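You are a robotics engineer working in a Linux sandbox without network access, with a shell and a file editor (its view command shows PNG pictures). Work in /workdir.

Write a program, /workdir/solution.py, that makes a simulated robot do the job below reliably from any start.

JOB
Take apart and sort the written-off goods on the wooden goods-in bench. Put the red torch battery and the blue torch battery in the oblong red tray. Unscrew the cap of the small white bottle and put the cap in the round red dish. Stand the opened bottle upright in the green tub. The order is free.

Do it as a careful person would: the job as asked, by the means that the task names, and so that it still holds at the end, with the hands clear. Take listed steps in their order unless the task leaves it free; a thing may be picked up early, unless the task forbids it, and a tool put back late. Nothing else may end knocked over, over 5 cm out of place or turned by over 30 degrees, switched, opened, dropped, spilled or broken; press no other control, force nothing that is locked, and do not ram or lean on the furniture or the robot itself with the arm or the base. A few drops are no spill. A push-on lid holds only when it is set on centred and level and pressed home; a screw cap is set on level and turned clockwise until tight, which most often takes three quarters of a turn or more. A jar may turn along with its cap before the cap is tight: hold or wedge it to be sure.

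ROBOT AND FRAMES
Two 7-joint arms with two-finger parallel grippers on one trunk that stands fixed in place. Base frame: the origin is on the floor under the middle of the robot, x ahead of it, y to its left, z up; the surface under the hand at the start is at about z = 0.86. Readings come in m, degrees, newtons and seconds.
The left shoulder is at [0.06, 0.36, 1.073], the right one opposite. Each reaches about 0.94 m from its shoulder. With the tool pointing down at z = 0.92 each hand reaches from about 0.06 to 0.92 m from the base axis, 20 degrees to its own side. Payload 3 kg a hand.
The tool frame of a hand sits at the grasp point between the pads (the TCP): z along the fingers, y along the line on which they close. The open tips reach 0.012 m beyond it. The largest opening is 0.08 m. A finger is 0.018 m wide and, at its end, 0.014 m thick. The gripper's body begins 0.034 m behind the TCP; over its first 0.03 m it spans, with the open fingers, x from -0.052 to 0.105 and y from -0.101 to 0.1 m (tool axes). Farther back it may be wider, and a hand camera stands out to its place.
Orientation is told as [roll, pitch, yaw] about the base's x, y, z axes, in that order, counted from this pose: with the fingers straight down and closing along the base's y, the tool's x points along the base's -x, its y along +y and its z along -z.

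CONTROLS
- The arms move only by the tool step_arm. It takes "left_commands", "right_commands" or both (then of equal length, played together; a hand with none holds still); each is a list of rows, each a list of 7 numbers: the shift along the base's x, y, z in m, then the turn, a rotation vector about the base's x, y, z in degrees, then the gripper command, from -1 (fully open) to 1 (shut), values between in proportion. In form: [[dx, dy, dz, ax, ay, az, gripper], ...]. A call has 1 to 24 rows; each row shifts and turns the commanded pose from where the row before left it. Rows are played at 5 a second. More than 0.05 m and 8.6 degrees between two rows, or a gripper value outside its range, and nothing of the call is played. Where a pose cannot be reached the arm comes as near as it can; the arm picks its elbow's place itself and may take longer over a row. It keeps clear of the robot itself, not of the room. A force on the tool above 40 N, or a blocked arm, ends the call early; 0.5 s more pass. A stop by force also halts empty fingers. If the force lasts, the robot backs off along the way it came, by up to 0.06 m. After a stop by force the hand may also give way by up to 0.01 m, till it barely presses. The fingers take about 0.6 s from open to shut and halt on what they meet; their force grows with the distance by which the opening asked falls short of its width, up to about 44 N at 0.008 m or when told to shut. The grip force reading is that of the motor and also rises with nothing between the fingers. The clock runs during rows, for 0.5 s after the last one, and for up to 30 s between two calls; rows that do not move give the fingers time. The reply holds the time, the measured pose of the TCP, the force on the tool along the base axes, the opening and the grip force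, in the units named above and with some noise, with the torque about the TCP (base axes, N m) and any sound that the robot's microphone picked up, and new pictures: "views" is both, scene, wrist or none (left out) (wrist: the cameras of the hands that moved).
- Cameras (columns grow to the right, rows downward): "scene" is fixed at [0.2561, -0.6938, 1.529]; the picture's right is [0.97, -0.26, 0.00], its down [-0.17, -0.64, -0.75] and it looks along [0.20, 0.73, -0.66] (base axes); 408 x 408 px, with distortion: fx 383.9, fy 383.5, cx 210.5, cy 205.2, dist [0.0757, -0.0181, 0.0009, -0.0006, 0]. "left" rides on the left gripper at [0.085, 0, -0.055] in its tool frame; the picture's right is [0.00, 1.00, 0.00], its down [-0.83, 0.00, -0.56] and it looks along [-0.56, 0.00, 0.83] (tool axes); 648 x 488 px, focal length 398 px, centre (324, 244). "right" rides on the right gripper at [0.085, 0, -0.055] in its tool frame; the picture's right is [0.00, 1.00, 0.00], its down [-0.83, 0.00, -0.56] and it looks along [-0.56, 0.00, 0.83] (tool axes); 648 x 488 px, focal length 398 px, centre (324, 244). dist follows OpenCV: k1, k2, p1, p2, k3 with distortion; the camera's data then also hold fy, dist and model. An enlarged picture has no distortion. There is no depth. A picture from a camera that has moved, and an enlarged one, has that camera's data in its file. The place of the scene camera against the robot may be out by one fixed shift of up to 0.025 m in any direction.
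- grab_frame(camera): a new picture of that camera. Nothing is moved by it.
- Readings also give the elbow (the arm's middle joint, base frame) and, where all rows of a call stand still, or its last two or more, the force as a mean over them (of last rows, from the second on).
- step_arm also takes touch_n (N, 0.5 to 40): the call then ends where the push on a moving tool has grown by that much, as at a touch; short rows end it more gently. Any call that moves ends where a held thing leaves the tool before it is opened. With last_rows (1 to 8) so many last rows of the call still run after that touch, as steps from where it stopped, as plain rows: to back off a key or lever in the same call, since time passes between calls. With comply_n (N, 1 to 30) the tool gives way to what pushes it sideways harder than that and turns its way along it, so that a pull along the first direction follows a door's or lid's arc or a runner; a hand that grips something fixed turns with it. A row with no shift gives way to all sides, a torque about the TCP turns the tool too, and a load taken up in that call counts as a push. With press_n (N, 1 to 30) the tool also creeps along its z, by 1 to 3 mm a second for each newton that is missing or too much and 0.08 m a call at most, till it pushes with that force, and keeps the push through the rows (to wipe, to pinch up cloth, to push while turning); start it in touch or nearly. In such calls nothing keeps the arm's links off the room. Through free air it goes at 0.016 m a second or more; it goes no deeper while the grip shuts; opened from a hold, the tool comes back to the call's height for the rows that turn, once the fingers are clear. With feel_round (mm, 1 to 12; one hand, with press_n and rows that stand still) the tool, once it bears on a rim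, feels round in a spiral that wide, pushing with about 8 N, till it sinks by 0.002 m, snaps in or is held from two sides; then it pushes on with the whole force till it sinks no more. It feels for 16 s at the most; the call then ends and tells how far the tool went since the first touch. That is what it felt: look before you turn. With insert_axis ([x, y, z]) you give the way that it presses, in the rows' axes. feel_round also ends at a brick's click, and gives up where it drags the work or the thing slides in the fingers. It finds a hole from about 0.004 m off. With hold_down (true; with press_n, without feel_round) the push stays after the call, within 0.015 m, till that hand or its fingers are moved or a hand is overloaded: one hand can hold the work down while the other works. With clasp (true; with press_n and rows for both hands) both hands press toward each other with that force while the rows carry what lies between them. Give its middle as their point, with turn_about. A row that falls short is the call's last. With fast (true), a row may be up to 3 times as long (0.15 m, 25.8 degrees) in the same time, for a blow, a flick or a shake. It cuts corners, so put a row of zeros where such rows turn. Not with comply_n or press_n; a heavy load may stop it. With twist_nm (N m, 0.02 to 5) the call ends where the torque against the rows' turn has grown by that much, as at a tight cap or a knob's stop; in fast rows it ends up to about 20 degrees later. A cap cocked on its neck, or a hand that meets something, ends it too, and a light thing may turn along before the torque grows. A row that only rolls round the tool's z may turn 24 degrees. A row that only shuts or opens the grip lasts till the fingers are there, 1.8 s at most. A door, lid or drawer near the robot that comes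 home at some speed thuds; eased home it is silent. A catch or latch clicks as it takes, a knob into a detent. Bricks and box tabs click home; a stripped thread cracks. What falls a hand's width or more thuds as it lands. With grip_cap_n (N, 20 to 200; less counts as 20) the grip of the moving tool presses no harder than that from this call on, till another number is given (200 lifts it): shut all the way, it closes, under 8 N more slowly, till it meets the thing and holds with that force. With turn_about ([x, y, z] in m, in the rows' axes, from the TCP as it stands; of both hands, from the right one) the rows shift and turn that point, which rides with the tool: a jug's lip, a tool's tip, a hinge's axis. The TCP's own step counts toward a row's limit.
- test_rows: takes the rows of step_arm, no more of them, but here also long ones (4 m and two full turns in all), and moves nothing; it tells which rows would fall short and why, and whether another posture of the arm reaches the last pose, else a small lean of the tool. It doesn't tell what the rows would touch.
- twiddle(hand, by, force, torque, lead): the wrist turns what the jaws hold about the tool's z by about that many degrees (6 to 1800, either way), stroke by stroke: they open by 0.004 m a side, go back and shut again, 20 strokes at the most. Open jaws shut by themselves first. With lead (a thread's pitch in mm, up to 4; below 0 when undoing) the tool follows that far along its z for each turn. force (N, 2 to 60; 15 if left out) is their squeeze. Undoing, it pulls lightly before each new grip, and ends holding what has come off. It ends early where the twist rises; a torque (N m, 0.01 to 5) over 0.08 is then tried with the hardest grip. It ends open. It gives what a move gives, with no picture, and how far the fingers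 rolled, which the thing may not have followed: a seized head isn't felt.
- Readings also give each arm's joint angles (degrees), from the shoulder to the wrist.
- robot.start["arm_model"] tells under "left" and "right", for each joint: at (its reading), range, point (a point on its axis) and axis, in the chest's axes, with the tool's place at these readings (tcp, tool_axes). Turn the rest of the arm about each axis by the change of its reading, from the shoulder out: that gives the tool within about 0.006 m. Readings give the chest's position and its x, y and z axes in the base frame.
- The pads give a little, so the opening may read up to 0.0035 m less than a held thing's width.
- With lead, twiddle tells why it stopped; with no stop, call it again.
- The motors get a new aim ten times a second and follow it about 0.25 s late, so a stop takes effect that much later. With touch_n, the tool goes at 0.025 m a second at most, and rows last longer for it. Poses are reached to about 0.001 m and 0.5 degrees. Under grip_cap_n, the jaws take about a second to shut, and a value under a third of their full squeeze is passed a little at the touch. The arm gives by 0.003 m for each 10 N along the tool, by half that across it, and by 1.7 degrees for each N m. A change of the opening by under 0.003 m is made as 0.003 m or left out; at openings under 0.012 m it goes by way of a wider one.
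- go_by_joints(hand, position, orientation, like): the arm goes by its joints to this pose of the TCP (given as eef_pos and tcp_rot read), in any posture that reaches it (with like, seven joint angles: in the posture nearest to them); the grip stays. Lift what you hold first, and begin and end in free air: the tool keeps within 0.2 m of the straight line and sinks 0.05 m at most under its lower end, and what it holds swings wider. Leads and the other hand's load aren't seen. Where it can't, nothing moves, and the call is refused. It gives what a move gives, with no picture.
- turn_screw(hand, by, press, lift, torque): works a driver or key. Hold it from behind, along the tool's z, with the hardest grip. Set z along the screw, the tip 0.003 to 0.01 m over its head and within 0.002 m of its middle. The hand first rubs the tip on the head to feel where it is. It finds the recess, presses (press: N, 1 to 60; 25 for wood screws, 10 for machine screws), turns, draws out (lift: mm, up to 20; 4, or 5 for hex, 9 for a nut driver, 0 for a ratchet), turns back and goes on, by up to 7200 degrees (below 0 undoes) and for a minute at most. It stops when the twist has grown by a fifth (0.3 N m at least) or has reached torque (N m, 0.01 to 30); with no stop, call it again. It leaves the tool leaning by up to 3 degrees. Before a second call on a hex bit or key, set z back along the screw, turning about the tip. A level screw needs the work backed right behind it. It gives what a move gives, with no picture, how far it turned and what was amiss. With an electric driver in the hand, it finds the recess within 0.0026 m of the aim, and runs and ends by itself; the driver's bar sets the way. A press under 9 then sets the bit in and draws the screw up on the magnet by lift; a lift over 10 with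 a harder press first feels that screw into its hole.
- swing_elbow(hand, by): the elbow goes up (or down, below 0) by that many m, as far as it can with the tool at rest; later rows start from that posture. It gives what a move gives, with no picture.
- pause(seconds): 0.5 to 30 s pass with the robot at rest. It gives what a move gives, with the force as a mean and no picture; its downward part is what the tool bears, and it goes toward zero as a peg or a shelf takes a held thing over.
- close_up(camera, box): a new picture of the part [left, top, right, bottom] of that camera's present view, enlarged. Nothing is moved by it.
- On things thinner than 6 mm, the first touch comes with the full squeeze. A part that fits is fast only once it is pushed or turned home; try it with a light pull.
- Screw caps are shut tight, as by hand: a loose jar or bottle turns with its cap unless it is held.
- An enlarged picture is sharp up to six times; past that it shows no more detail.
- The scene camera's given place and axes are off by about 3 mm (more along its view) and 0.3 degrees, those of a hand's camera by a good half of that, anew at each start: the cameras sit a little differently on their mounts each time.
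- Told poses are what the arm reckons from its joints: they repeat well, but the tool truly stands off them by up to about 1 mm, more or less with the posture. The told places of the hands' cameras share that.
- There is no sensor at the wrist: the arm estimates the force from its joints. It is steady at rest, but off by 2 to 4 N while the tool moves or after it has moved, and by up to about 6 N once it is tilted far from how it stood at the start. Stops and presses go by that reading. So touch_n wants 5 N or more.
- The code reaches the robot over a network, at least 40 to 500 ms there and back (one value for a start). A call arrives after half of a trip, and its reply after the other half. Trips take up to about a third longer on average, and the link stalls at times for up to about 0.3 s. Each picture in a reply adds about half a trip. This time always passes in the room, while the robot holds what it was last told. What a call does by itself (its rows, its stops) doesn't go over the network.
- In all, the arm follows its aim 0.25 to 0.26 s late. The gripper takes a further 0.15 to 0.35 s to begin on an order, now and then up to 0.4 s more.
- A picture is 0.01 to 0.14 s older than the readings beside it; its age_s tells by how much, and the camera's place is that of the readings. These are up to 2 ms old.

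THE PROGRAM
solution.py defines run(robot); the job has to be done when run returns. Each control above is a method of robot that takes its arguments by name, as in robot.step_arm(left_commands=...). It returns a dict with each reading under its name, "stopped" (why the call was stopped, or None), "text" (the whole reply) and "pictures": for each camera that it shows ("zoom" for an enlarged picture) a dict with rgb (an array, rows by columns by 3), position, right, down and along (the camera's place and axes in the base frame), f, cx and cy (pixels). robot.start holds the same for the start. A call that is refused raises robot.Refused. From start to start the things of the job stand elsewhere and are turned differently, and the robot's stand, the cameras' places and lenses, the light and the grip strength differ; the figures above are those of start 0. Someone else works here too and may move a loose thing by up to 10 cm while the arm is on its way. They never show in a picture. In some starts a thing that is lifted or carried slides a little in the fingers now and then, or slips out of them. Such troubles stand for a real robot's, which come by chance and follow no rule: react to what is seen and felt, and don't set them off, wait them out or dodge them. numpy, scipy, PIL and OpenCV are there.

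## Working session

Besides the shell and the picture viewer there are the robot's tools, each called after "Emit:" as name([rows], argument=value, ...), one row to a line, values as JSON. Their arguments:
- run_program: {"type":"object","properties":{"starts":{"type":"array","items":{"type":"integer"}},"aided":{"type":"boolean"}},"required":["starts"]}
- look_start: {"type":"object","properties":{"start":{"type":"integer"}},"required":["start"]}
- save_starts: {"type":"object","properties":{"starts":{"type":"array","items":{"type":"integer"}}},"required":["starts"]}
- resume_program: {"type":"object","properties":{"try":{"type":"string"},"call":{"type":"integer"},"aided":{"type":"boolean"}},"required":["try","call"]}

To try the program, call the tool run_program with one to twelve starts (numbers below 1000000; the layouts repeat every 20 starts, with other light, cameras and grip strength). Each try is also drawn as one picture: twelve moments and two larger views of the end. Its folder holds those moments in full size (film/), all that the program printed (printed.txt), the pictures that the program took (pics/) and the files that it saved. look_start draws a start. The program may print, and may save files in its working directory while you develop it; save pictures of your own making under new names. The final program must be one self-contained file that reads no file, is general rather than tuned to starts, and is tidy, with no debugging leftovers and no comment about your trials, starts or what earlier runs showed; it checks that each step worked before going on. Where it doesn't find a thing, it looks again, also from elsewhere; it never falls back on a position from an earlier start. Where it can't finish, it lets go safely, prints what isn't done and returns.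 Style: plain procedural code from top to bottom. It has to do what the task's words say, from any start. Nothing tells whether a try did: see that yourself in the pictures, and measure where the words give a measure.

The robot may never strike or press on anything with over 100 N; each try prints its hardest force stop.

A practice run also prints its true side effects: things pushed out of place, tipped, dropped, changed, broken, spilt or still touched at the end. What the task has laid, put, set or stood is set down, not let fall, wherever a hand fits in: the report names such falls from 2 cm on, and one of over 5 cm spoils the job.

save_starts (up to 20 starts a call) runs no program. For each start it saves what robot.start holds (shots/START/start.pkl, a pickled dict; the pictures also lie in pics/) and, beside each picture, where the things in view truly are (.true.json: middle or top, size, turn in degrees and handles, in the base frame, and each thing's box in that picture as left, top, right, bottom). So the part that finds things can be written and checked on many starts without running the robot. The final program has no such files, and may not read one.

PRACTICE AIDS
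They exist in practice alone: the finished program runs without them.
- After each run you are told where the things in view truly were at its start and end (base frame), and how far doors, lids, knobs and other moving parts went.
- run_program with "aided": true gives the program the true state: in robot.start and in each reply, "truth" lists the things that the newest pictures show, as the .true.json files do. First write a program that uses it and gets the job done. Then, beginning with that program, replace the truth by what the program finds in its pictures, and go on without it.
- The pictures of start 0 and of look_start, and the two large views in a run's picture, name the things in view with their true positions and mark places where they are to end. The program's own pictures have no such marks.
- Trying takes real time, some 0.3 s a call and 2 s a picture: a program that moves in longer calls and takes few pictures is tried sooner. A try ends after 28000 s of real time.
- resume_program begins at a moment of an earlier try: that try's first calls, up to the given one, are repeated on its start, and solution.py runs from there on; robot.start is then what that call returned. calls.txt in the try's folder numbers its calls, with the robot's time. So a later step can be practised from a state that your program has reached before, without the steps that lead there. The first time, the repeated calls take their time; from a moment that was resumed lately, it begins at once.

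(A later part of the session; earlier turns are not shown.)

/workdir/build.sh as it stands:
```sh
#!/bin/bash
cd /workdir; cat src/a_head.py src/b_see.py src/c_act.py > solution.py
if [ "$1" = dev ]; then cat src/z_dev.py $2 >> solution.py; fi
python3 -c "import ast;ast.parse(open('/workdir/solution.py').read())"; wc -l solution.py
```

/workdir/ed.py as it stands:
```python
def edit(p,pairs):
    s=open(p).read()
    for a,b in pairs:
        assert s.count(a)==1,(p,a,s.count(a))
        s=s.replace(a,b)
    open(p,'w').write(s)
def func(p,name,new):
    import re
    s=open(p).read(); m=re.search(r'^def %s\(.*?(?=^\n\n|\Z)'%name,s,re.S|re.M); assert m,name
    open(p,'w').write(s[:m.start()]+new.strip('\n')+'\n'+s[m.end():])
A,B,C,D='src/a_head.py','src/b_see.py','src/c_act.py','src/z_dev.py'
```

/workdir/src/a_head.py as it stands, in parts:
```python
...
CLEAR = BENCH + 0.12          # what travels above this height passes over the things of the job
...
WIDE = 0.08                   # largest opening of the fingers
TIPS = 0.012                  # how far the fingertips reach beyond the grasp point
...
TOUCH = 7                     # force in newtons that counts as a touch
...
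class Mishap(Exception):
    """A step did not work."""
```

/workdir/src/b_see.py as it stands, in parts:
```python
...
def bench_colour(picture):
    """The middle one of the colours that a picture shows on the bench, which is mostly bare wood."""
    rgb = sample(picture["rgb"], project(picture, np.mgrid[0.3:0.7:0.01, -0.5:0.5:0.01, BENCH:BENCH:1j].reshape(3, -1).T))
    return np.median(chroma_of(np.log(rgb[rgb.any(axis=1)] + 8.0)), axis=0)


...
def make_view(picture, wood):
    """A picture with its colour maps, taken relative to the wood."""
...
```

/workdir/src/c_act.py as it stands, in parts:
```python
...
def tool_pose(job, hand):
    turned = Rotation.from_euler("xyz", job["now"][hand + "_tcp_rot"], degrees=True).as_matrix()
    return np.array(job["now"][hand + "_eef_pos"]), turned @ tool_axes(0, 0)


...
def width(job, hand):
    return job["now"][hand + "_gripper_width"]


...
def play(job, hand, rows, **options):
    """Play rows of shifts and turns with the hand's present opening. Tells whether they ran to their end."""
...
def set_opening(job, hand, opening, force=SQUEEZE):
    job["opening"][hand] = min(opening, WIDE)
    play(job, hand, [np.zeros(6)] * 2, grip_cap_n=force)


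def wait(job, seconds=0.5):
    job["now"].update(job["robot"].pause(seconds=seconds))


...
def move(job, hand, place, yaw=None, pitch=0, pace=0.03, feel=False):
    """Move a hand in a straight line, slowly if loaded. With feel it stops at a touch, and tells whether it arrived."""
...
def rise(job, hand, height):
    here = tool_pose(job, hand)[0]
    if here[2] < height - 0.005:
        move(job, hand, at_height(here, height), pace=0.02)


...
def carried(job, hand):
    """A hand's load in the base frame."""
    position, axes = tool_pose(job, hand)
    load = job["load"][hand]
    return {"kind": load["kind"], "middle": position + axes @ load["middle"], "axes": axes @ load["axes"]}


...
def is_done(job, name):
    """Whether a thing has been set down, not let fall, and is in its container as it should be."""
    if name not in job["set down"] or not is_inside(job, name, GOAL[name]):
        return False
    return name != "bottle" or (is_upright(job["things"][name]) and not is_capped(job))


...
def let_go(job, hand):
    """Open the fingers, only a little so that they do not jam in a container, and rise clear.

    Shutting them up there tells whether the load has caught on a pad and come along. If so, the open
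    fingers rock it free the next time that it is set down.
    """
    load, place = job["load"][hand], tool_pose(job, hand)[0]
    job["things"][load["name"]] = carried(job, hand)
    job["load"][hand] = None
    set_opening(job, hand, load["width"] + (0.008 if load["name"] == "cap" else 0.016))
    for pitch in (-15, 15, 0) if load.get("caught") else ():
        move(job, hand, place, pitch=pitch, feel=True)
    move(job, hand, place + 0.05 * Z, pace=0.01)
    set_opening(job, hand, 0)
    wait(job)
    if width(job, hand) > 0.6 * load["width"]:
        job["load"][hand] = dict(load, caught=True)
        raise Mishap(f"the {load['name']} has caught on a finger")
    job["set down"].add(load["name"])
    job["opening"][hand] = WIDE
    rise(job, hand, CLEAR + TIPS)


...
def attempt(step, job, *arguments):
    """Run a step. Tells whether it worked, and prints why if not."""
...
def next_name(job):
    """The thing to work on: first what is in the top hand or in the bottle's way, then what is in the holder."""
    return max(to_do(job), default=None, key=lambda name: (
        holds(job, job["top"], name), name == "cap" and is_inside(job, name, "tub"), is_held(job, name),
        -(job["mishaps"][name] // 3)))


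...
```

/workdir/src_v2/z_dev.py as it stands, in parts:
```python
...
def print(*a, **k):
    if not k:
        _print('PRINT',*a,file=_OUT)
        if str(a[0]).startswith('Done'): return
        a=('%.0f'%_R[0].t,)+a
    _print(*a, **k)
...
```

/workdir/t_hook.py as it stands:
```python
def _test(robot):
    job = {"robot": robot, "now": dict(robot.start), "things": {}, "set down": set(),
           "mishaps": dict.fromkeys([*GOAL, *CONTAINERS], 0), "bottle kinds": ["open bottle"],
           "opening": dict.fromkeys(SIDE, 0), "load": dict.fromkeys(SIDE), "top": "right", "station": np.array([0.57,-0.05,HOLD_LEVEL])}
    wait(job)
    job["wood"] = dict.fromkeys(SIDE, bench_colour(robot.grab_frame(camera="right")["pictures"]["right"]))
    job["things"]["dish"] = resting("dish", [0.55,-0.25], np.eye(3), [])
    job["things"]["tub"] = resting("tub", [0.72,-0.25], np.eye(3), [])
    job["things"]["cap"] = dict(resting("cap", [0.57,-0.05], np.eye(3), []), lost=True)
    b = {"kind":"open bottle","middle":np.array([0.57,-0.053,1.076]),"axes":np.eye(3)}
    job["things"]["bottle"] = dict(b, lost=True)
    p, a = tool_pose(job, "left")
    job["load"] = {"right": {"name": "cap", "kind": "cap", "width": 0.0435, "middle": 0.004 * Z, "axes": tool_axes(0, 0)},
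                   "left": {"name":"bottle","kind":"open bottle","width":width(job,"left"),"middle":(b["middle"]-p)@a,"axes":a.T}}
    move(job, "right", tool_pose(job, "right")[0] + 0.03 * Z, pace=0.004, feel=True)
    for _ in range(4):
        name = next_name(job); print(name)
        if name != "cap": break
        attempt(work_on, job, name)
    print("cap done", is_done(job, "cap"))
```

Emit:
resume_program(try="021_start1146", call=32, aided=true)

```text
start 1146: the program ran to its end; ended at 166 s after 57 calls; force stops 0; side effects: pill bottle is still touched; picture: runs/028_start1146/film.png
truly, at the start (base frame, m): torch battery middle [0.47, 0.1, 0.89], turned 180.0 degrees; faulty goods tray top [0.53, 0.3, 0.864], turned -180.0 degrees; torch battery middle [0.59, 0.11, 0.89], turned 180.0 degrees; pill bottle middle [0.57, -0.05, 0.908], turned -180.0 degrees; ball dish top [0.55, -0.25, 0.864], turned 180.0 degrees; food waste tub top [0.72, -0.25, 0.863], turned -180.0 degrees; ball dish middle [0.55, -0.25, 0.878], turned 180.0 degrees; lid middle [0.57, -0.05, 0.95], turned 180.0 degrees; food waste tub middle [0.72, -0.25, 0.89], turned -180.0 degrees; faulty goods tray middle [0.53, 0.3, 0.882], turned -180.0 degrees; delivery note middle [0.75, 0.09, 0.86], turned -94.0 degrees; can press ram middle [0.769, -0.6, 1.091], slid to 0.0 (shut 0.0, open 0.105); empty carton middle [0.8, 0.47, 0.95], turned -87.0 degrees; rubber stamp middle [0.8, -0.1, 0.899], turned -90.0 degrees
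truly, at the end (base frame, m): torch battery middle [0.47, 0.1, 0.89], turned 180.0 degrees; faulty goods tray top [0.53, 0.3, 0.864], turned -180.0 degrees; torch battery middle [0.59, 0.11, 0.89], turned 180.0 degrees; pill bottle middle [0.57, -0.053, 1.081], turned -180.0 degrees; ball dish top [0.551, -0.251, 0.864], turned 179.0 degrees; food waste tub top [0.72, -0.25, 0.863], turned -180.0 degrees; ball dish middle [0.551, -0.251, 0.878], turned 179.0 degrees; lid middle [0.547, -0.273, 0.873], turned -1.0 degrees; rubber stamp middle [0.8, -0.1, 0.899], turned -90.0 degrees; delivery note middle [0.75, 0.09, 0.86], turned -94.0 degrees; food waste tub middle [0.72, -0.25, 0.89], turned -180.0 degrees; faulty goods tray middle [0.53, 0.3, 0.882], turned -180.0 degrees; can press ram middle [0.769, -0.6, 1.091], slid to 0.0 (shut 0.0, open 0.105)
truly, parts that move: can press ram slides from 0 (shut) to 105 (open) mm: 0 at the start, 0 to 0 on the way, 0 at the end
84 cap
111 Mishap: the cap has caught on a finger.
111 cap
135 Mishap: the cap has caught on a finger.
135 cap
165 Mishap: the cap is not where it was expected.
165 bottle
165 cap done False
```

```bash
cd /workdir && sed -e 's/ q \[[^]]*\]//' runs/028_start1146/dev.txt | cut -c1-170; ls runs/028_start1146/pics | tail
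```

```text
3 83.6  R [0.5698, -0.0522, 1.1646] yaw -140 F [2.7, -1.2, -1.4] w 0.0429 g 22.9 
PRINT cap
4 89.1 put>look_into>travel R [0.5553, -0.2004, 1.1497] yaw 55 F [2.1, -2.0, -0.5] w 0.0429 g 23.5 
5 91.3 put>look_into>travel R [0.5502, -0.2506, 1.1449] yaw 0 F [0.2, 0.9, -0.9] w 0.0429 g 24.2 
6 94.6 put>look_into>travel R [0.55, -0.2502, 0.992] yaw 0 F [0.8, -0.3, -1.8] w 0.0429 g 23.2 
     track dish [ 0.5495 -0.2505  0.8775] U 0.83 err [-1 -1 -1] tilt 0 off 0.7
9 96.7 sort_away>put R [0.5501, -0.2502, 0.9916] yaw 0 F [0.9, -0.5, -1.6] w 0.0429 g 23.5 
10 98.2 sort_away>put R [0.5483, -0.2504, 0.951] yaw 0 F [0.4, -0.1, -2.2] w 0.0429 g 23.4 
     track dish [ 0.549  -0.2505  0.8775] U 0.76 err [-1 -1 -1] tilt 0 off 0.5
13 103.5 sort_away>put>lower R [0.5508, -0.2505, 0.8837] yaw 0 F [-0.3, -1.0, -1.5] w 0.0429 g 23.5 
14 105.0 sort_away>put>lower R [0.5503, -0.251, 0.8773] yaw 0 F [-0.7, -0.3, -0.6] w 0.0429 g 23.1 
15 106.4 sort_away>put>let_go R [0.5501, -0.2511, 0.8773] yaw 0 F [-0.7, -0.3, -0.6] w 0.0519 g 0.0 
16 108.3 sort_away>put>let_go R [0.5496, -0.2507, 0.9268] yaw 0 F [1.5, -1.0, -1.8] w 0.0519 g 0.0 
17 109.9 sort_away>put>let_go R [0.5494, -0.2509, 0.9276] yaw 0 F [1.6, -1.0, -1.3] w 0.0426 g 24.9 
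PRINT Mishap: the cap has caught on a finger.
PRINT cap
19 112.8 look_into>travel>rise R [0.55, -0.2506, 0.992] yaw 0 F [2.1, -1.7, -2.4] w 0.0426 g 25.1 
20 113.7 put>look_into>travel R [0.5488, -0.2507, 0.9919] yaw 0 F [2.0, -1.8, -1.7] w 0.0426 g 24.7 
     track dish [ 0.549  -0.25    0.8775] U 0.84 err [-1  0 -1] tilt 0 off 0.5
23 115.9 sort_away>put R [0.5489, -0.2502, 0.9916] yaw 0 F [2.6, -1.5, -2.4] w 0.0426 g 24.9 
24 117.3 sort_away>put R [0.5485, -0.2502, 0.9508] yaw 0 F [2.7, -0.4, 0.6] w 0.0426 g 25.5 
     track dish [ 0.549  -0.2505  0.8775] U 0.76 err [-1 -1 -1] tilt 0 off 0.5
27 122.7 sort_away>put>lower R [0.5489, -0.2501, 0.8852] yaw 0 F [2.2, -2.5, -0.1] w 0.0423 g 24.7 
28 124.3 sort_away>put>lower R [0.5488, -0.2498, 0.878] yaw 0 F [1.9, -2.2, -0.3] w 0.0423 g 25.2 
29 125.7 sort_away>put>let_go R [0.5488, -0.2498, 0.878] yaw 0 F [2.0, -2.1, -0.3] w 0.0513 g 0.1 
30 127.0 sort_away>put>let_go R [0.5486, -0.2501, 0.8787] yaw 0 F [1.1, -0.9, 0.7] w 0.0513 g 0.1 
31 128.6 sort_away>put>let_go R [0.5486, -0.2496, 0.8785] yaw 0 F [-0.3, -0.7, 1.8] w 0.0516 g 0.0 
32 129.8 sort_away>put>let_go R [0.5488, -0.2496, 0.8776] yaw 0 F [0.6, 0.8, -1.4] w 0.0513 g 0.1 
33 131.8 sort_away>put>let_go R [0.5484, -0.2505, 0.9274] yaw 0 F [2.2, -1.1, -2.3] w 0.0513 g 0.0 
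34 133.4 sort_away>put>let_go R [0.5492, -0.2499, 0.9268] yaw 0 F [2.3, -1.2, -2.0] w 0.0426 g 24.7 
PRINT Mishap: the cap has caught on a finger.
PRINT cap
36 136.4 look_into>travel>rise R [0.5489, -0.2497, 0.993] yaw 0 F [2.5, -1.4, -3.6] w 0.0426 g 24.7 
37 137.2 put>look_into>travel R [0.5492, -0.251, 0.9917] yaw 0 F [2.4, -1.1, -3.5] w 0.0426 g 24.8 
     track dish [ 0.549  -0.251   0.8775] U 0.83 err [-1  0 -1] tilt 0 off 0.5
40 139.5 sort_away>put R [0.5492, -0.2507, 0.9916] yaw 0 F [2.4, -1.2, -3.2] w 0.0426 g 24.7 
41 140.9 sort_away>put R [0.5488, -0.2512, 0.9512] yaw 0 F [1.0, -1.0, -0.4] w 0.0426 g 24.9 
     track dish [ 0.5485 -0.251   0.8775] U 0.76 err [-2  0 -1] tilt 0 off 0.5
44 146.3 sort_away>put>lower R [0.5484, -0.2513, 0.8847] yaw 0 F [1.4, -1.7, 0.2] w 0.0426 g 24.9 
45 147.9 sort_away>put>lower R [0.5489, -0.2511, 0.8786] yaw 0 F [1.5, -1.8, 0.1] w 0.0426 g 24.9 
46 149.4 sort_away>put>let_go R [0.5489, -0.2512, 0.8786] yaw 0 F [1.4, -1.8, 0.1] w 0.0516 g 0.1 
47 150.6 sort_away>put>let_go R [0.5491, -0.251, 0.8793] yaw 0 F [0.9, -0.7, 1.1] w 0.0516 g 0.4 
48 152.4 sort_away>put>let_go R [0.5491, -0.2506, 0.8788] yaw 0 F [2.0, 0.0, -0.4] w 0.0516 g 0.7 
49 153.6 sort_away>put>let_go R [0.5487, -0.2508, 0.8776] yaw 0 F [1.6, -1.8, -0.7] w 0.0516 g 0.0 
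50 155.4 sort_away>put>let_go R [0.5483, -0.2512, 0.9287] yaw 0 F [-0.7, -1.2, -3.4] w 0.0516 g 0.1 
51 158.7 sort_away>put>let_go R [0.5484, -0.2513, 0.9285] yaw 0 F [-0.7, -1.1, -3.2] w 0.0 g 1.0 
53 161.2 put>let_go>rise R [0.5491, -0.2515, 0.9923] yaw 0 F [1.5, -1.4, -1.6] w 0.08 g 0.1 
54 163.4 put>confirm>rise R [0.548, -0.251, 1.1501] yaw 0 F [0.5, -1.8, -1.8] w 0.08 g 0.1 
55 164.3 confirm>look_into>travel R [0.5491, -0.2517, 1.1499] yaw 0 F [0.0, -1.5, -1.8] w 0.08 g 0.2 
     track dish [ 0.55   -0.2525  0.8775] U 0.89 err [-1 -2 -1] tilt 0 off 2.1
     track FAILED cap [ 0.5489 -0.2511  0.872 ] U 0.0 err [ 2 22 -1] tilt 0
PRINT Mishap: the cap is not where it was expected.
PRINT bottle
PRINT cap done False
070_right.json
070_right.png
075_right.json
075_right.png
091_right.json
091_right.png
095_right.json
095_right.png
112_right.json
112_right.png
```

```bash
cd /workdir && python3 - <<'E'
from ed import *
edit(C,[("""    for pitch in (-15, 15, 0) if load.get("caught") else ():
        move(job, hand, place, pitch=pitch, feel=True)
""","""    for pitch in (-15, 22, 0) if load.get("caught") else ():
        move(job, hand, place - 0.001 * Z, pitch=pitch, feel=True)
""")])
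edit('t_hook.py',[('''        name = next_name(job); print(name)
        if name != "cap": break
        attempt(work_on, job, name)
''','''        if is_done(job, "cap"): break
        attempt(work_on, job, "cap")
''')])
E
./build.sh dev t_hook.py
```

```text
1203 solution.py
```

Emit:
resume_program(try="021_start1146", call=32, aided=true)

```text
start 1146: the program ran to its end; ended at 193 s after 76 calls; force stops 2, the hardest at 40 N; side effects: pill bottle is still touched; pill bottle/cap is still touched; picture: runs/029_start1146/film.png
truly, at the start (base frame, m): torch battery middle [0.47, 0.1, 0.89], turned 180.0 degrees; faulty goods tray top [0.53, 0.3, 0.864], turned -180.0 degrees; torch battery middle [0.59, 0.11, 0.89], turned 180.0 degrees; pill bottle middle [0.57, -0.05, 0.908], turned -180.0 degrees; ball dish top [0.55, -0.25, 0.864], turned 180.0 degrees; food waste tub top [0.72, -0.25, 0.863], turned -180.0 degrees; ball dish middle [0.55, -0.25, 0.878], turned 180.0 degrees; lid middle [0.57, -0.05, 0.95], turned 180.0 degrees; food waste tub middle [0.72, -0.25, 0.89], turned -180.0 degrees; faulty goods tray middle [0.53, 0.3, 0.882], turned -180.0 degrees; delivery note middle [0.75, 0.09, 0.86], turned -94.0 degrees; can press ram middle [0.769, -0.6, 1.091], slid to 0.0 (shut 0.0, open 0.105); empty carton middle [0.8, 0.47, 0.95], turned -87.0 degrees; rubber stamp middle [0.8, -0.1, 0.899], turned -90.0 degrees
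truly, at the end (base frame, m): torch battery middle [0.47, 0.1, 0.89], turned 180.0 degrees; faulty goods tray top [0.53, 0.3, 0.864], turned -180.0 degrees; torch battery middle [0.59, 0.11, 0.89], turned 180.0 degrees; pill bottle middle [0.57, -0.053, 1.081], turned -180.0 degrees; ball dish top [0.554, -0.255, 0.864], turned -178.0 degrees; lid middle [0.552, -0.253, 0.926], turned 0.0 degrees; ball dish middle [0.554, -0.255, 0.878], turned -178.0 degrees; food waste tub middle [0.72, -0.25, 0.89], turned -180.0 degrees; rubber stamp middle [0.8, -0.1, 0.899], turned -90.0 degrees; delivery note middle [0.75, 0.09, 0.86], turned -94.0 degrees; faulty goods tray middle [0.53, 0.3, 0.882], turned -180.0 degrees; can press ram middle [0.769, -0.6, 1.091], slid to 0.0 (shut 0.0, open 0.105)
truly, parts that move: can press ram slides from 0 (shut) to 105 (open) mm: 0 at the start, 0 to 0 on the way, 0 at the end
111 Mishap: the cap has caught on a finger.
138 Mishap: the cap has caught on a finger.
164 Mishap: the cap has caught on a finger.
193 Mishap: the cap has caught on a finger.
193 cap done False
```

```bash
cd /workdir && sed -e 's/ q \[[^]]*\]//' runs/029_start1146/dev.txt | cut -c1-170 | tail -32
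```

```text
PRINT Mishap: the cap has caught on a finger.
38 139.3 look_into>travel>rise R [0.5489, -0.249, 0.9925] yaw 0 F [1.3, -1.8, -1.5] w 0.0426 g 24.5 
39 140.2 put>look_into>travel R [0.5493, -0.2502, 0.991] yaw 0 F [1.3, -1.0, -1.0] w 0.0423 g 24.4 
     track dish [ 0.55   -0.2505  0.8775] U 0.83 err [-1 -1 -1] tilt 0 off 1.1
42 142.3 sort_away>put R [0.5505, -0.251, 0.993] yaw 0 F [1.3, -1.2, -1.5] w 0.0423 g 24.9 
43 143.8 sort_away>put R [0.55, -0.2501, 0.9507] yaw 0 F [1.0, -0.5, 0.1] w 0.0423 g 24.9 
     track dish [ 0.55   -0.2505  0.8775] U 0.77 err [-1 -1 -1] tilt 0 off 0.0
46 149.2 sort_away>put>lower R [0.5492, -0.2502, 0.8841] yaw 0 F [1.7, 0.3, -1.1] w 0.0423 g 24.0 
47 150.8 sort_away>put>lower R [0.5505, -0.2506, 0.8778] yaw 0 F [1.4, 0.2, -1.5] w 0.0423 g 24.3 
48 152.2 sort_away>put>let_go R [0.5505, -0.2504, 0.878] yaw 0 F [2.2, 0.4, -2.4] w 0.0513 g 0.0 
49 153.5 sort_away>put>let_go R [0.551, -0.2509, 0.8781] yaw 0 F [2.2, -1.2, -1.0] w 0.0513 g 0.0  STOP stopped in row 3 (right hand): the force on the tool changed by as
51 156.8 sort_away>put>let_go R [0.551, -0.2515, 0.8791] yaw 0 F [2.0, -0.5, -1.5] w 0.0513 g 0.1  STOP stopped in row 5 (right hand): the force on the tool changed by as
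53 159.4 sort_away>put>let_go R [0.5508, -0.2509, 0.8771] yaw 0 F [1.9, -0.3, 0.1] w 0.0513 g 0.1 
54 161.2 sort_away>put>let_go R [0.5506, -0.2501, 0.9275] yaw 0 F [1.5, -0.2, -0.5] w 0.0513 g 0.0 
55 163.1 sort_away>put>let_go R [0.5507, -0.2502, 0.9273] yaw 0 F [1.6, -0.5, -0.4] w 0.0423 g 24.0 
PRINT Mishap: the cap has caught on a finger.
57 166.0 look_into>travel>rise R [0.5508, -0.2504, 0.9923] yaw 0 F [0.8, -0.7, -1.3] w 0.0423 g 24.3 
58 166.9 put>look_into>travel R [0.5497, -0.2509, 0.9929] yaw 0 F [0.5, -0.4, -0.8] w 0.0423 g 24.8 
     track dish [ 0.553  -0.2525  0.8775] U 0.83 err [-1 -1 -1] tilt 0 off 3.6
61 169.0 sort_away>put R [0.553, -0.2524, 0.9913] yaw 0 F [0.6, -1.0, -0.5] w 0.0423 g 24.2 
62 170.5 sort_away>put R [0.5529, -0.2516, 0.9517] yaw 0 F [0.2, -2.4, 0.4] w 0.0423 g 24.7 
     track dish [ 0.553  -0.2525  0.8775] U 0.76 err [-1 -1 -1] tilt 0 off 0.0
65 175.8 sort_away>put>lower R [0.5531, -0.2524, 0.883] yaw 0 F [1.7, -0.5, -1.2] w 0.0423 g 24.7 
66 177.3 sort_away>put>lower R [0.553, -0.2522, 0.8776] yaw 0 F [1.5, -0.5, -1.2] w 0.0423 g 24.7 
67 178.7 sort_away>put>let_go R [0.5529, -0.2521, 0.8777] yaw 0 F [0.8, -0.2, -1.2] w 0.0513 g 0.1 
68 179.9 sort_away>put>let_go R [0.5542, -0.2528, 0.8778] yaw 0 F [-0.1, -1.1, -0.4] w 0.0513 g 0.2  STOP stopped in row 3 (right hand): the force on the tool passed its 
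70 183.4 sort_away>put>let_go R [0.5537, -0.2519, 0.8802] yaw 0 F [0.9, -2.5, 0.5] w 0.0513 g 0.5  STOP stopped in row 5 (right hand): the force on the tool changed by as
72 186.5 sort_away>put>let_go R [0.5539, -0.252, 0.8773] yaw 0 F [1.1, 0.3, -1.5] w 0.0513 g 0.1  STOP stopped in row 3 (right hand): the force on the tool changed by as 
74 190.0 sort_away>put>let_go R [0.5526, -0.2524, 0.9277] yaw 0 F [0.0, -0.8, -2.2] w 0.0513 g 0.0 
75 191.6 sort_away>put>let_go R [0.5527, -0.2521, 0.9276] yaw 0 F [-0.3, -1.0, -2.4] w 0.0426 g 24.5 
PRINT Mishap: the cap has caught on a finger.
PRINT cap done False
```

```bash
cd /workdir && ls runs/026_start1146 && python3 - <<'E'
import cv2,numpy as np
ims=[cv2.imread(f'runs/026_start1146/z{i}.png') for i in (0,2)]
print([i.shape for i in ims])
cv2.imwrite('v/m.png',np.vstack(ims))
E
```

```text
calls.txt
film
film.png
pics
printed.txt
solution.py
z0.png
z1.png
z2.png
[(488, 648, 3), (488, 648, 3)]
```

View /workdir/v/m.png

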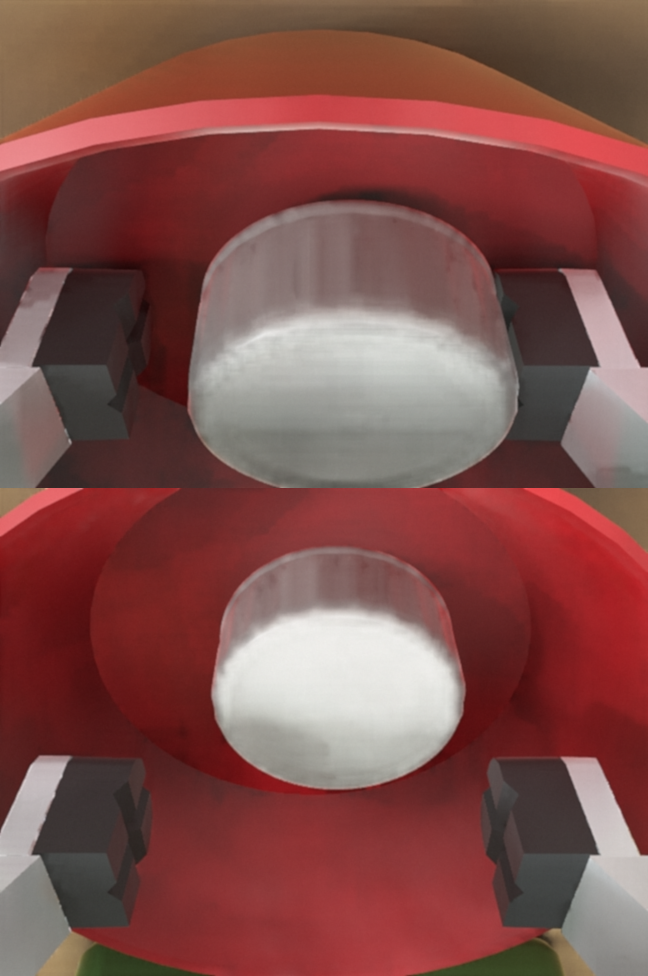

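```bash
cd /workdir && cat > solution.py <<'E'
import numpy as np, cv2
def show(tag,r):
    b=[(t['centre'],t['yaw'],t['tilt']) for n in('lid','ball dish') for t in r.get('truth',[]) if t['name']==n and 'centre' in t]
    print(tag,r['right_eef_pos'],r['right_tcp_rot'][1],r['right_contact_force'],r['right_gripper_width'],b,(r['stopped'] or '')[:60])
def g(w): return 1-2*w/0.08
def run(robot):
    def mv(tag,d=(0,0,0),a=0,w=0.0505,n=2,**k): show(tag,robot.step_arm(right_commands=[[d[0]/n,d[1]/n,d[2]/n,0,a/n,0,g(w)]]*n,**k))
    mv('open'); mv('up',(0,0,0.05),n=5); mv('shut',w=0); mv('down',(0,0,-0.05),w=0,n=14); mv('open')
    for a in (-15,30,-30,30,-30,30,-15): mv('rock',a=a,n=abs(a)//3,press_n=6)
    mv('up',(0,0,0.03),n=6)
E
```

```text
(no output)
```

Emit:
resume_program(try="021_start1146", call=44, aided=true)

```text
start 1146: the program ran to its end; ended at 132 s after 13 calls; force stops 0; side effects: pill bottle is still touched; picture: runs/030_start1146/film.png
truly, at the start (base frame, m): torch battery middle [0.47, 0.1, 0.89], turned 180.0 degrees; faulty goods tray top [0.53, 0.3, 0.864], turned -180.0 degrees; torch battery middle [0.59, 0.11, 0.89], turned 180.0 degrees; pill bottle middle [0.57, -0.05, 0.908], turned -180.0 degrees; ball dish top [0.55, -0.25, 0.864], turned 180.0 degrees; food waste tub top [0.72, -0.25, 0.863], turned -180.0 degrees; ball dish middle [0.55, -0.25, 0.878], turned 180.0 degrees; lid middle [0.57, -0.05, 0.95], turned 180.0 degrees; food waste tub middle [0.72, -0.25, 0.89], turned -180.0 degrees; faulty goods tray middle [0.53, 0.3, 0.882], turned -180.0 degrees; delivery note middle [0.75, 0.09, 0.86], turned -94.0 degrees; can press ram middle [0.769, -0.6, 1.091], slid to 0.0 (shut 0.0, open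 0.105); empty carton middle [0.8, 0.47, 0.95], turned -87.0 degrees; rubber stamp middle [0.8, -0.1, 0.899], turned -90.0 degrees
truly, at the end (base frame, m): torch battery middle [0.47, 0.1, 0.89], turned 180.0 degrees; faulty goods tray top [0.53, 0.3, 0.864], turned -180.0 degrees; torch battery middle [0.59, 0.11, 0.89], turned 180.0 degrees; pill bottle middle [0.57, -0.053, 1.081], turned -180.0 degrees; ball dish top [0.551, -0.251, 0.864], turned -180.0 degrees; lid middle [0.548, -0.248, 0.873], turned -1.0 degrees; ball dish middle [0.551, -0.251, 0.878], turned -180.0 degrees; food waste tub middle [0.72, -0.25, 0.89], turned -180.0 degrees; rubber stamp middle [0.8, -0.1, 0.899], turned -90.0 degrees; delivery note middle [0.75, 0.09, 0.86], turned -94.0 degrees; faulty goods tray middle [0.53, 0.3, 0.882], turned -180.0 degrees
truly, parts that move: can press ram slides from 0 (shut) to 105 (open) mm: 0 at the start, 0 to 0 on the way, 0 at the end
open [0.5493, -0.2503, 0.8775] -0.2 [0.6, -1.2, -1.7] 0.0499 [([0.548, -0.247, 0.876], 0.0, 0), ([0.55, -0.25, 0.878], 180.0, 0)] 
up [0.5493, -0.2505, 0.9279] -0.2 [2.2, 0.0, -1.2] 0.0499 [([0.548, -0.247, 0.927], 0.0, 0), ([0.55, -0.25, 0.878], 180.0, 0)] 
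shut [0.5493, -0.2504, 0.9278] -0.2 [2.3, 0.0, -1.1] 0.0426 [([0.548, -0.251, 0.927], 0.0, 1), ([0.55, -0.25, 0.878], 180.0, 0)] 
down [0.5494, -0.2505, 0.8773] -0.2 [1.6, -0.6, 0.6] 0.0426 [([0.548, -0.251, 0.877], 0.0, 1), ([0.55, -0.25, 0.878], 180.0, 0)] 
open [0.5494, -0.2506, 0.8774] -0.2 [1.6, -0.6, 0.4] 0.0505 [([0.548, -0.247, 0.876], 0.0, 0), ([0.55, -0.25, 0.878], 180.0, 0)] 
rock [0.5491, -0.2502, 0.8786] -15.1 [0.2, 0.0, 6.6] 0.0505 [([0.548, -0.247, 0.878], 0.0, 15), ([0.553, -0.25, 0.878], 180.0, 0)] 
rock [0.5505, -0.2504, 0.8785] 14.7 [2.4, -1.4, 7.9] 0.0505 [([0.549, -0.247, 0.878], 0.0, 15), ([0.548, -0.25, 0.878], -180.0, 0)] 
rock [0.5493, -0.25, 0.8786] -15.0 [1.1, -1.3, 6.2] 0.0505 [([0.548, -0.247, 0.878], 0.0, 15), ([0.553, -0.25, 0.878], 180.0, 0)] 
rock [0.5506, -0.2502, 0.8787] 14.7 [2.7, -1.6, 6.9] 0.0505 [([0.549, -0.247, 0.878], 0.0, 15), ([0.548, -0.251, 0.878], -180.0, 0)] 
rock [0.5499, -0.25, 0.8785] -15.1 [1.0, 0.6, 7.9] 0.0505 [([0.548, -0.247, 0.878], 0.0, 15), ([0.554, -0.251, 0.878], -180.0, 0)] 
rock [0.5509, -0.2506, 0.8786] 14.7 [0.7, -2.8, 8.4] 0.0502 [([0.55, -0.247, 0.878], 0.0, 15), ([0.548, -0.251, 0.878], -180.0, 0)] 
rock [0.55, -0.2501, 0.8767] -0.3 [-0.7, 0.5, 5.0] 0.0505 [([0.548, -0.248, 0.873], -1.0, 0), ([0.551, -0.251, 0.878], -180.0, 0)] 
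up [0.5496, -0.2506, 0.9035] -0.2 [2.2, -0.6, -2.3] 0.0505 [([0.548, -0.248, 0.873], -1.0, 0), ([0.551, -0.251, 0.878], -180.0, 0)]
```

```bash
cd /workdir && sed -i 's/for a in (-15,30,-30,30,-30,30,-15):/for a in (15,6,6,-12,-15,27,-27):/' solution.py && tail -3 solution.py
```

```text
    mv('open'); mv('up',(0,0,0.05),n=5); mv('shut',w=0); mv('down',(0,0,-0.05),w=0,n=14); mv('open')
    for a in (15,6,6,-12,-15,27,-27): mv('rock',a=a,n=abs(a)//3,press_n=6)
    mv('up',(0,0,0.03),n=6)
```

Emit:
resume_program(try="021_start1146", call=44, aided=true)

```text
start 1146: the program ran to its end; ended at 127 s after 13 calls; force stops 0; side effects: pill bottle is still touched; picture: runs/031_start1146/film.png
truly, at the start (base frame, m): torch battery middle [0.47, 0.1, 0.89], turned 180.0 degrees; faulty goods tray top [0.53, 0.3, 0.864], turned -180.0 degrees; torch battery middle [0.59, 0.11, 0.89], turned 180.0 degrees; pill bottle middle [0.57, -0.05, 0.908], turned -180.0 degrees; ball dish top [0.55, -0.25, 0.864], turned 180.0 degrees; food waste tub top [0.72, -0.25, 0.863], turned -180.0 degrees; ball dish middle [0.55, -0.25, 0.878], turned 180.0 degrees; lid middle [0.57, -0.05, 0.95], turned 180.0 degrees; food waste tub middle [0.72, -0.25, 0.89], turned -180.0 degrees; faulty goods tray middle [0.53, 0.3, 0.882], turned -180.0 degrees; delivery note middle [0.75, 0.09, 0.86], turned -94.0 degrees; can press ram middle [0.769, -0.6, 1.091], slid to 0.0 (shut 0.0, open 0.105); empty carton middle [0.8, 0.47, 0.95], turned -87.0 degrees; rubber stamp middle [0.8, -0.1, 0.899], turned -90.0 degrees
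truly, at the end (base frame, m): torch battery middle [0.47, 0.1, 0.89], turned 180.0 degrees; faulty goods tray top [0.53, 0.3, 0.864], turned -180.0 degrees; torch battery middle [0.59, 0.11, 0.89], turned 180.0 degrees; pill bottle middle [0.57, -0.053, 1.081], turned -180.0 degrees; ball dish top [0.553, -0.251, 0.864], turned 178.0 degrees; lid middle [0.549, -0.248, 0.873], turned -12.0 degrees; ball dish middle [0.553, -0.251, 0.878], turned 178.0 degrees; food waste tub middle [0.72, -0.25, 0.89], turned -180.0 degrees; rubber stamp middle [0.8, -0.1, 0.899], turned -90.0 degrees; delivery note middle [0.75, 0.09, 0.86], turned -94.0 degrees; faulty goods tray middle [0.53, 0.3, 0.882], turned -180.0 degrees
truly, parts that move: can press ram slides from 0 (shut) to 105 (open) mm: 0 at the start, 0 to 0 on the way, 0 at the end
open [0.5493, -0.2503, 0.8775] -0.2 [0.6, -1.2, -1.7] 0.0499 [([0.548, -0.247, 0.876], 0.0, 0), ([0.55, -0.25, 0.878], 180.0, 0)] 
up [0.5493, -0.2505, 0.9279] -0.2 [2.2, 0.0, -1.2] 0.0499 [([0.548, -0.247, 0.927], 0.0, 0), ([0.55, -0.25, 0.878], 180.0, 0)] 
shut [0.5493, -0.2504, 0.9278] -0.2 [2.3, 0.0, -1.1] 0.0426 [([0.548, -0.251, 0.927], 0.0, 1), ([0.55, -0.25, 0.878], 180.0, 0)] 
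down [0.5494, -0.2505, 0.8773] -0.2 [1.6, -0.6, 0.6] 0.0426 [([0.548, -0.251, 0.877], 0.0, 1), ([0.55, -0.25, 0.878], 180.0, 0)] 
open [0.5494, -0.2506, 0.8774] -0.2 [1.6, -0.6, 0.4] 0.0505 [([0.548, -0.247, 0.876], 0.0, 0), ([0.55, -0.25, 0.878], 180.0, 0)] 
rock [0.5504, -0.2505, 0.8786] 14.7 [0.9, -0.8, 6.6] 0.0505 [([0.549, -0.247, 0.878], 0.0, 15), ([0.548, -0.25, 0.878], -180.0, 0)] 
rock [0.5503, -0.25, 0.8791] 20.3 [1.4, 0.1, 6.5] 0.0508 [([0.55, -0.247, 0.88], 0.0, 21), ([0.547, -0.25, 0.878], 180.0, 0)] 
rock [0.5509, -0.2496, 0.8802] 26.3 [0.4, 0.4, 10.8] 0.0502 [([0.551, -0.247, 0.882], 0.0, 27), ([0.546, -0.25, 0.878], 179.0, 0)] 
rock [0.5501, -0.25, 0.8787] 14.8 [1.3, -1.0, 5.3] 0.0505 [([0.549, -0.247, 0.878], 0.0, 15), ([0.548, -0.25, 0.878], 179.0, 0)] 
rock [0.5499, -0.2506, 0.8767] -0.4 [1.8, -0.5, 3.1] 0.0505 [([0.549, -0.247, 0.876], 0.0, 0), ([0.551, -0.251, 0.878], 179.0, 0)] 
rock [0.5515, -0.2506, 0.8793] 26.6 [0.2, -2.5, 7.6] 0.0499 [([0.544, -0.248, 0.873], -12.0, 0), ([0.548, -0.251, 0.878], 178.0, 0)] 
rock [0.5499, -0.25, 0.8767] -0.2 [-0.6, -0.1, 2.9] 0.0505 [([0.549, -0.248, 0.873], -12.0, 0), ([0.553, -0.251, 0.878], 178.0, 0)] 
up [0.5499, -0.2504, 0.9046] -0.2 [0.8, 0.0, -2.9] 0.0505 [([0.549, -0.248, 0.873], -12.0, 0), ([0.553, -0.251, 0.878], 178.0, 0)]
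```

```bash
cd /workdir && python3 - <<'E'
from ed import *
func(C,'let_go','''
def rock(job, hand, name):
    """Rock the open fingers to lever a resting thing off a pad. The flat cap only meets the ground at a steep tilt."""
    tilt = np.array([0, 0, 0, *tool_pose(job, hand)[1][:, 1]])
    step, options = (3, {"press_n": TOUCH}) if name == "cap" else (1, {})
    play(job, hand, ([step * tilt] * 9 + [-step * tilt] * 9) * 4, **options)


def let_go(job, hand):
    """Open the fingers, only a little so that they do not jam in a container, and rise clear.

    Shutting them up there tells whether the load has caught on a pad and come along. If so, it is
    rocked free the next time that it is set down.
    """
    load, place = job["load"][hand], tool_pose(job, hand)[0]
    job["things"][load["name"]] = carried(job, hand)
    job["load"][hand] = None
    set_opening(job, hand, load["width"] + (0.008 if load["name"] == "cap" else 0.016))
    if load.get("caught"):
        rock(job, hand, load["name"])
    move(job, hand, place + 0.05 * Z, pace=0.01)
    set_opening(job, hand, 0)
    wait(job)
    if width(job, hand) > 0.6 * load["width"]:
        job["load"][hand] = dict(load, caught=True)
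        raise Mishap(f"the {load['name']} has caught on a finger")
    job["set down"].add(load["name"])
    job["opening"][hand] = WIDE
    rise(job, hand, CLEAR + TIPS)
''')
E
grep -c "def let_go\|def rock" src/c_act.py; ./build.sh dev t_hook.py
```

```text
2
1210 solution.py
```

Emit:
resume_program(try="021_start1146", call=32, aided=true)

```text
start 1146: the program ran to its end; ended at 192 s after 70 calls; force stops 0; side effects: pill bottle is still touched; picture: runs/032_start1146/film.png
truly, at the start (base frame, m): torch battery middle [0.47, 0.1, 0.89], turned 180.0 degrees; faulty goods tray top [0.53, 0.3, 0.864], turned -180.0 degrees; torch battery middle [0.59, 0.11, 0.89], turned 180.0 degrees; pill bottle middle [0.57, -0.05, 0.908], turned -180.0 degrees; ball dish top [0.55, -0.25, 0.864], turned 180.0 degrees; food waste tub top [0.72, -0.25, 0.863], turned -180.0 degrees; ball dish middle [0.55, -0.25, 0.878], turned 180.0 degrees; lid middle [0.57, -0.05, 0.95], turned 180.0 degrees; food waste tub middle [0.72, -0.25, 0.89], turned -180.0 degrees; faulty goods tray middle [0.53, 0.3, 0.882], turned -180.0 degrees; delivery note middle [0.75, 0.09, 0.86], turned -94.0 degrees; can press ram middle [0.769, -0.6, 1.091], slid to 0.0 (shut 0.0, open 0.105); empty carton middle [0.8, 0.47, 0.95], turned -87.0 degrees; rubber stamp middle [0.8, -0.1, 0.899], turned -90.0 degrees
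truly, at the end (base frame, m): torch battery middle [0.47, 0.1, 0.89], turned 180.0 degrees; faulty goods tray top [0.53, 0.3, 0.864], turned -180.0 degrees; torch battery middle [0.59, 0.11, 0.89], turned 180.0 degrees; pill bottle middle [0.57, -0.053, 1.081], turned -180.0 degrees; ball dish top [0.555, -0.251, 0.864], turned 178.0 degrees; food waste tub top [0.72, -0.25, 0.863], turned -180.0 degrees; lid middle [0.549, -0.248, 0.873], turned -8.0 degrees; ball dish middle [0.555, -0.251, 0.878], turned 178.0 degrees; rubber stamp middle [0.8, -0.1, 0.899], turned -90.0 degrees; delivery note middle [0.75, 0.09, 0.86], turned -94.0 degrees; food waste tub middle [0.72, -0.25, 0.89], turned -180.0 degrees; faulty goods tray middle [0.53, 0.3, 0.882], turned -180.0 degrees
truly, parts that move: can press ram slides from 0 (shut) to 105 (open) mm: 0 at the start, 0 to 0 on the way, 0 at the end
111 Mishap: the cap has caught on a finger.
154 Mishap: the cap is not where it was expected.
172 Mishap: there is no sign of the cap.
192 Mishap: there is no sign of the cap.
192 cap done False
```

```bash
cd /workdir && sed -e 's/ q \[[^]]*\]//' $(ls -d runs/*start1146 | tail -1)/dev.txt | cut -c1-170 | tail -24
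```

```text
PRINT Mishap: the cap is not where it was expected.
41 155.7 find>travel R [0.4497, -0.3698, 1.2099] yaw 0 F [0.8, -0.3, -0.6] w 0.08 g 0.0 
     note cap -
44 159.0 find>travel R [0.3293, -0.2202, 1.2704] yaw 0 F [1.6, -1.1, 0.3] w 0.08 g 0.0 
     note cap -
47 162.2 find>travel R [0.3302, -0.0501, 1.2191] yaw 0 F [2.9, -1.3, 0.0] w 0.08 g 0.0 
     note cap -
50 167.1 find>travel R [0.3306, -0.4508, 1.2508] yaw 0 F [1.3, 1.4, -1.3] w 0.08 g 0.2 
     note cap -
53 171.3 find>travel R [0.5199, -0.1988, 1.2201] yaw 0 F [-0.7, -0.5, -1.3] w 0.08 g 0.1 
     note cap -
PRINT Mishap: there is no sign of the cap.
56 174.7 find>travel R [0.4491, -0.3709, 1.2099] yaw 0 F [1.3, 0.1, -1.6] w 0.08 g 0.0 
     note cap -
59 178.0 find>travel R [0.3299, -0.2195, 1.2704] yaw 0 F [1.7, -1.4, -1.7] w 0.08 g 0.1 
     note cap -
62 181.2 find>travel R [0.3297, -0.05, 1.2192] yaw 0 F [1.9, -2.7, 0.0] w 0.08 g 0.0 
     note cap -
65 186.2 find>travel R [0.3304, -0.4501, 1.2509] yaw 0 F [2.2, -0.2, -2.4] w 0.08 g 0.1 
     note cap -
68 191.1 find>travel R [0.5191, -0.2008, 1.2195] yaw 0 F [0.7, -0.4, -2.2] w 0.08 g 0.0 
     note cap -
PRINT Mishap: there is no sign of the cap.
PRINT cap done False
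```

```bash
cd /workdir && sed -e 's/ q \[[^]]*\]//' runs/032_start1146/dev.txt | cut -c1-150 | sed -n 20,40p; python3 - <<'E'
import pickle,numpy as np,cv2
src=open('src/a_head.py').read()+open('src/b_see.py').read(); exec(src)
L=pickle.load(open('runs/032_start1146/log.pkl','rb'))
P=[(w,r['pictures']['right']) for w,r in L[1:] if r.get('pictures',{}).get('right')]
wood=bench_colour(P[0][1]); print('harness wood',wood)
L2=pickle.load(open('runs/027_start1146/log.pkl','rb')); w2=bench_colour(L2[0][1]['pictures']['right']); print('start wood',w2)
rows=[]
for w,p in P[1:7]:
    v=make_view(p,wood); wood=v['wood']; v2=make_view(p,w2); w2=v2['wood']; print(w,wood,w2)
    if 'confirm' in w or 'find' in w:
        rows.append(np.hstack([p['rgb'][...,::-1]]+[np.dstack([(x['pale']*255).astype(np.uint8)]*3) for x in (v,v2)]))
cv2.imwrite('v/m.png',cv2.resize(np.vstack(rows),None,fx=0.6,fy=0.6))
E
```

```text
     track dish [ 0.549  -0.2505  0.8775] U 0.77 err [-1 -1 -1] tilt 0 off 0.5
27 122.8 sort_away>put>lower R [0.5491, -0.2497, 0.8827] yaw 0 F [2.7, -1.6, -0.7] w 0.0423 g 24.7 
28 124.3 sort_away>put>lower R [0.5496, -0.2509, 0.8784] yaw 0 F [2.0, -1.9, -0.7] w 0.0423 g 25.0 
29 125.5 sort_away>put>let_go R [0.5496, -0.251, 0.8784] yaw 0 F [2.1, -1.8, -0.7] w 0.0513 g 0.0 
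30 130.9 put>let_go>rock R [0.5525, -0.2505, 0.8787] yaw 0 F [1.7, -0.1, 10.0] w 0.0516 g 0.1 
31 136.4 put>let_go>rock R [0.552, -0.2507, 0.8789] yaw 0 F [0.7, -1.0, 6.6] w 0.0513 g 0.1 
32 141.9 put>let_go>rock R [0.5515, -0.2505, 0.8766] yaw 0 F [-1.9, -2.0, 5.1] w 0.0513 g 0.1 
33 143.7 sort_away>put>let_go R [0.5495, -0.2516, 0.9258] yaw 0 F [1.2, -0.3, -0.8] w 0.0513 g 0.0 
34 146.8 sort_away>put>let_go R [0.5496, -0.2517, 0.9256] yaw 0 F [1.2, -0.4, -1.0] w 0.0 g 1.0 
36 149.3 put>let_go>rise R [0.5492, -0.2515, 0.9919] yaw 0 F [0.7, -0.9, -1.0] w 0.08 g 0.0 
37 151.6 put>confirm>rise R [0.5491, -0.2512, 1.1503] yaw 0 F [2.9, 0.1, -3.0] w 0.08 g 0.2 
38 152.5 confirm>look_into>travel R [0.5494, -0.2514, 1.1501] yaw 0 F [2.4, -0.1, -2.6] w 0.08 g 0.2 
     track dish [ 0.554  -0.2525  0.8775] U 0.89 err [-1 -2 -1] tilt 0 off 5.4
     track FAILED cap [ 0.5496 -0.2509  0.872 ] U 0.0 err [ 1 -3 -1] tilt 0
PRINT Mishap: the cap is not where it was expected.
41 155.7 find>travel R [0.4497, -0.3698, 1.2099] yaw 0 F [0.8, -0.3, -0.6] w 0.08 g 0.0 
     note cap -
44 159.0 find>travel R [0.3293, -0.2202, 1.2704] yaw 0 F [1.6, -1.1, 0.3] w 0.08 g 0.0 
     note cap -
47 162.2 find>travel R [0.3302, -0.0501, 1.2191] yaw 0 F [2.9, -1.3, 0.0] w 0.08 g 0.0 
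     note cap -
harness wood [ 0.01869213 -0.05826891]
start wood [ 0.18492234 -0.31481074]
sort_away>put>look_into [-0.00886071 -0.03399384] [ 0.1836133  -0.31812906]
sort_away>put [-0.00586796 -0.03561258] [ 0.18508244 -0.31035995]
sort_away>put>look_into [-0.00875759 -0.03451681] [ 0.18436527 -0.32033587]
sort_away>put [-0.00603366 -0.03652859] [ 0.18524456 -0.31090927]
put>confirm>look_into [-0.00451469 -0.0229578 ] [ 0.18400145 -0.32504797]
find [-0.01752567 -0.01570749] [ 0.17613459 -0.3178637 ]
```

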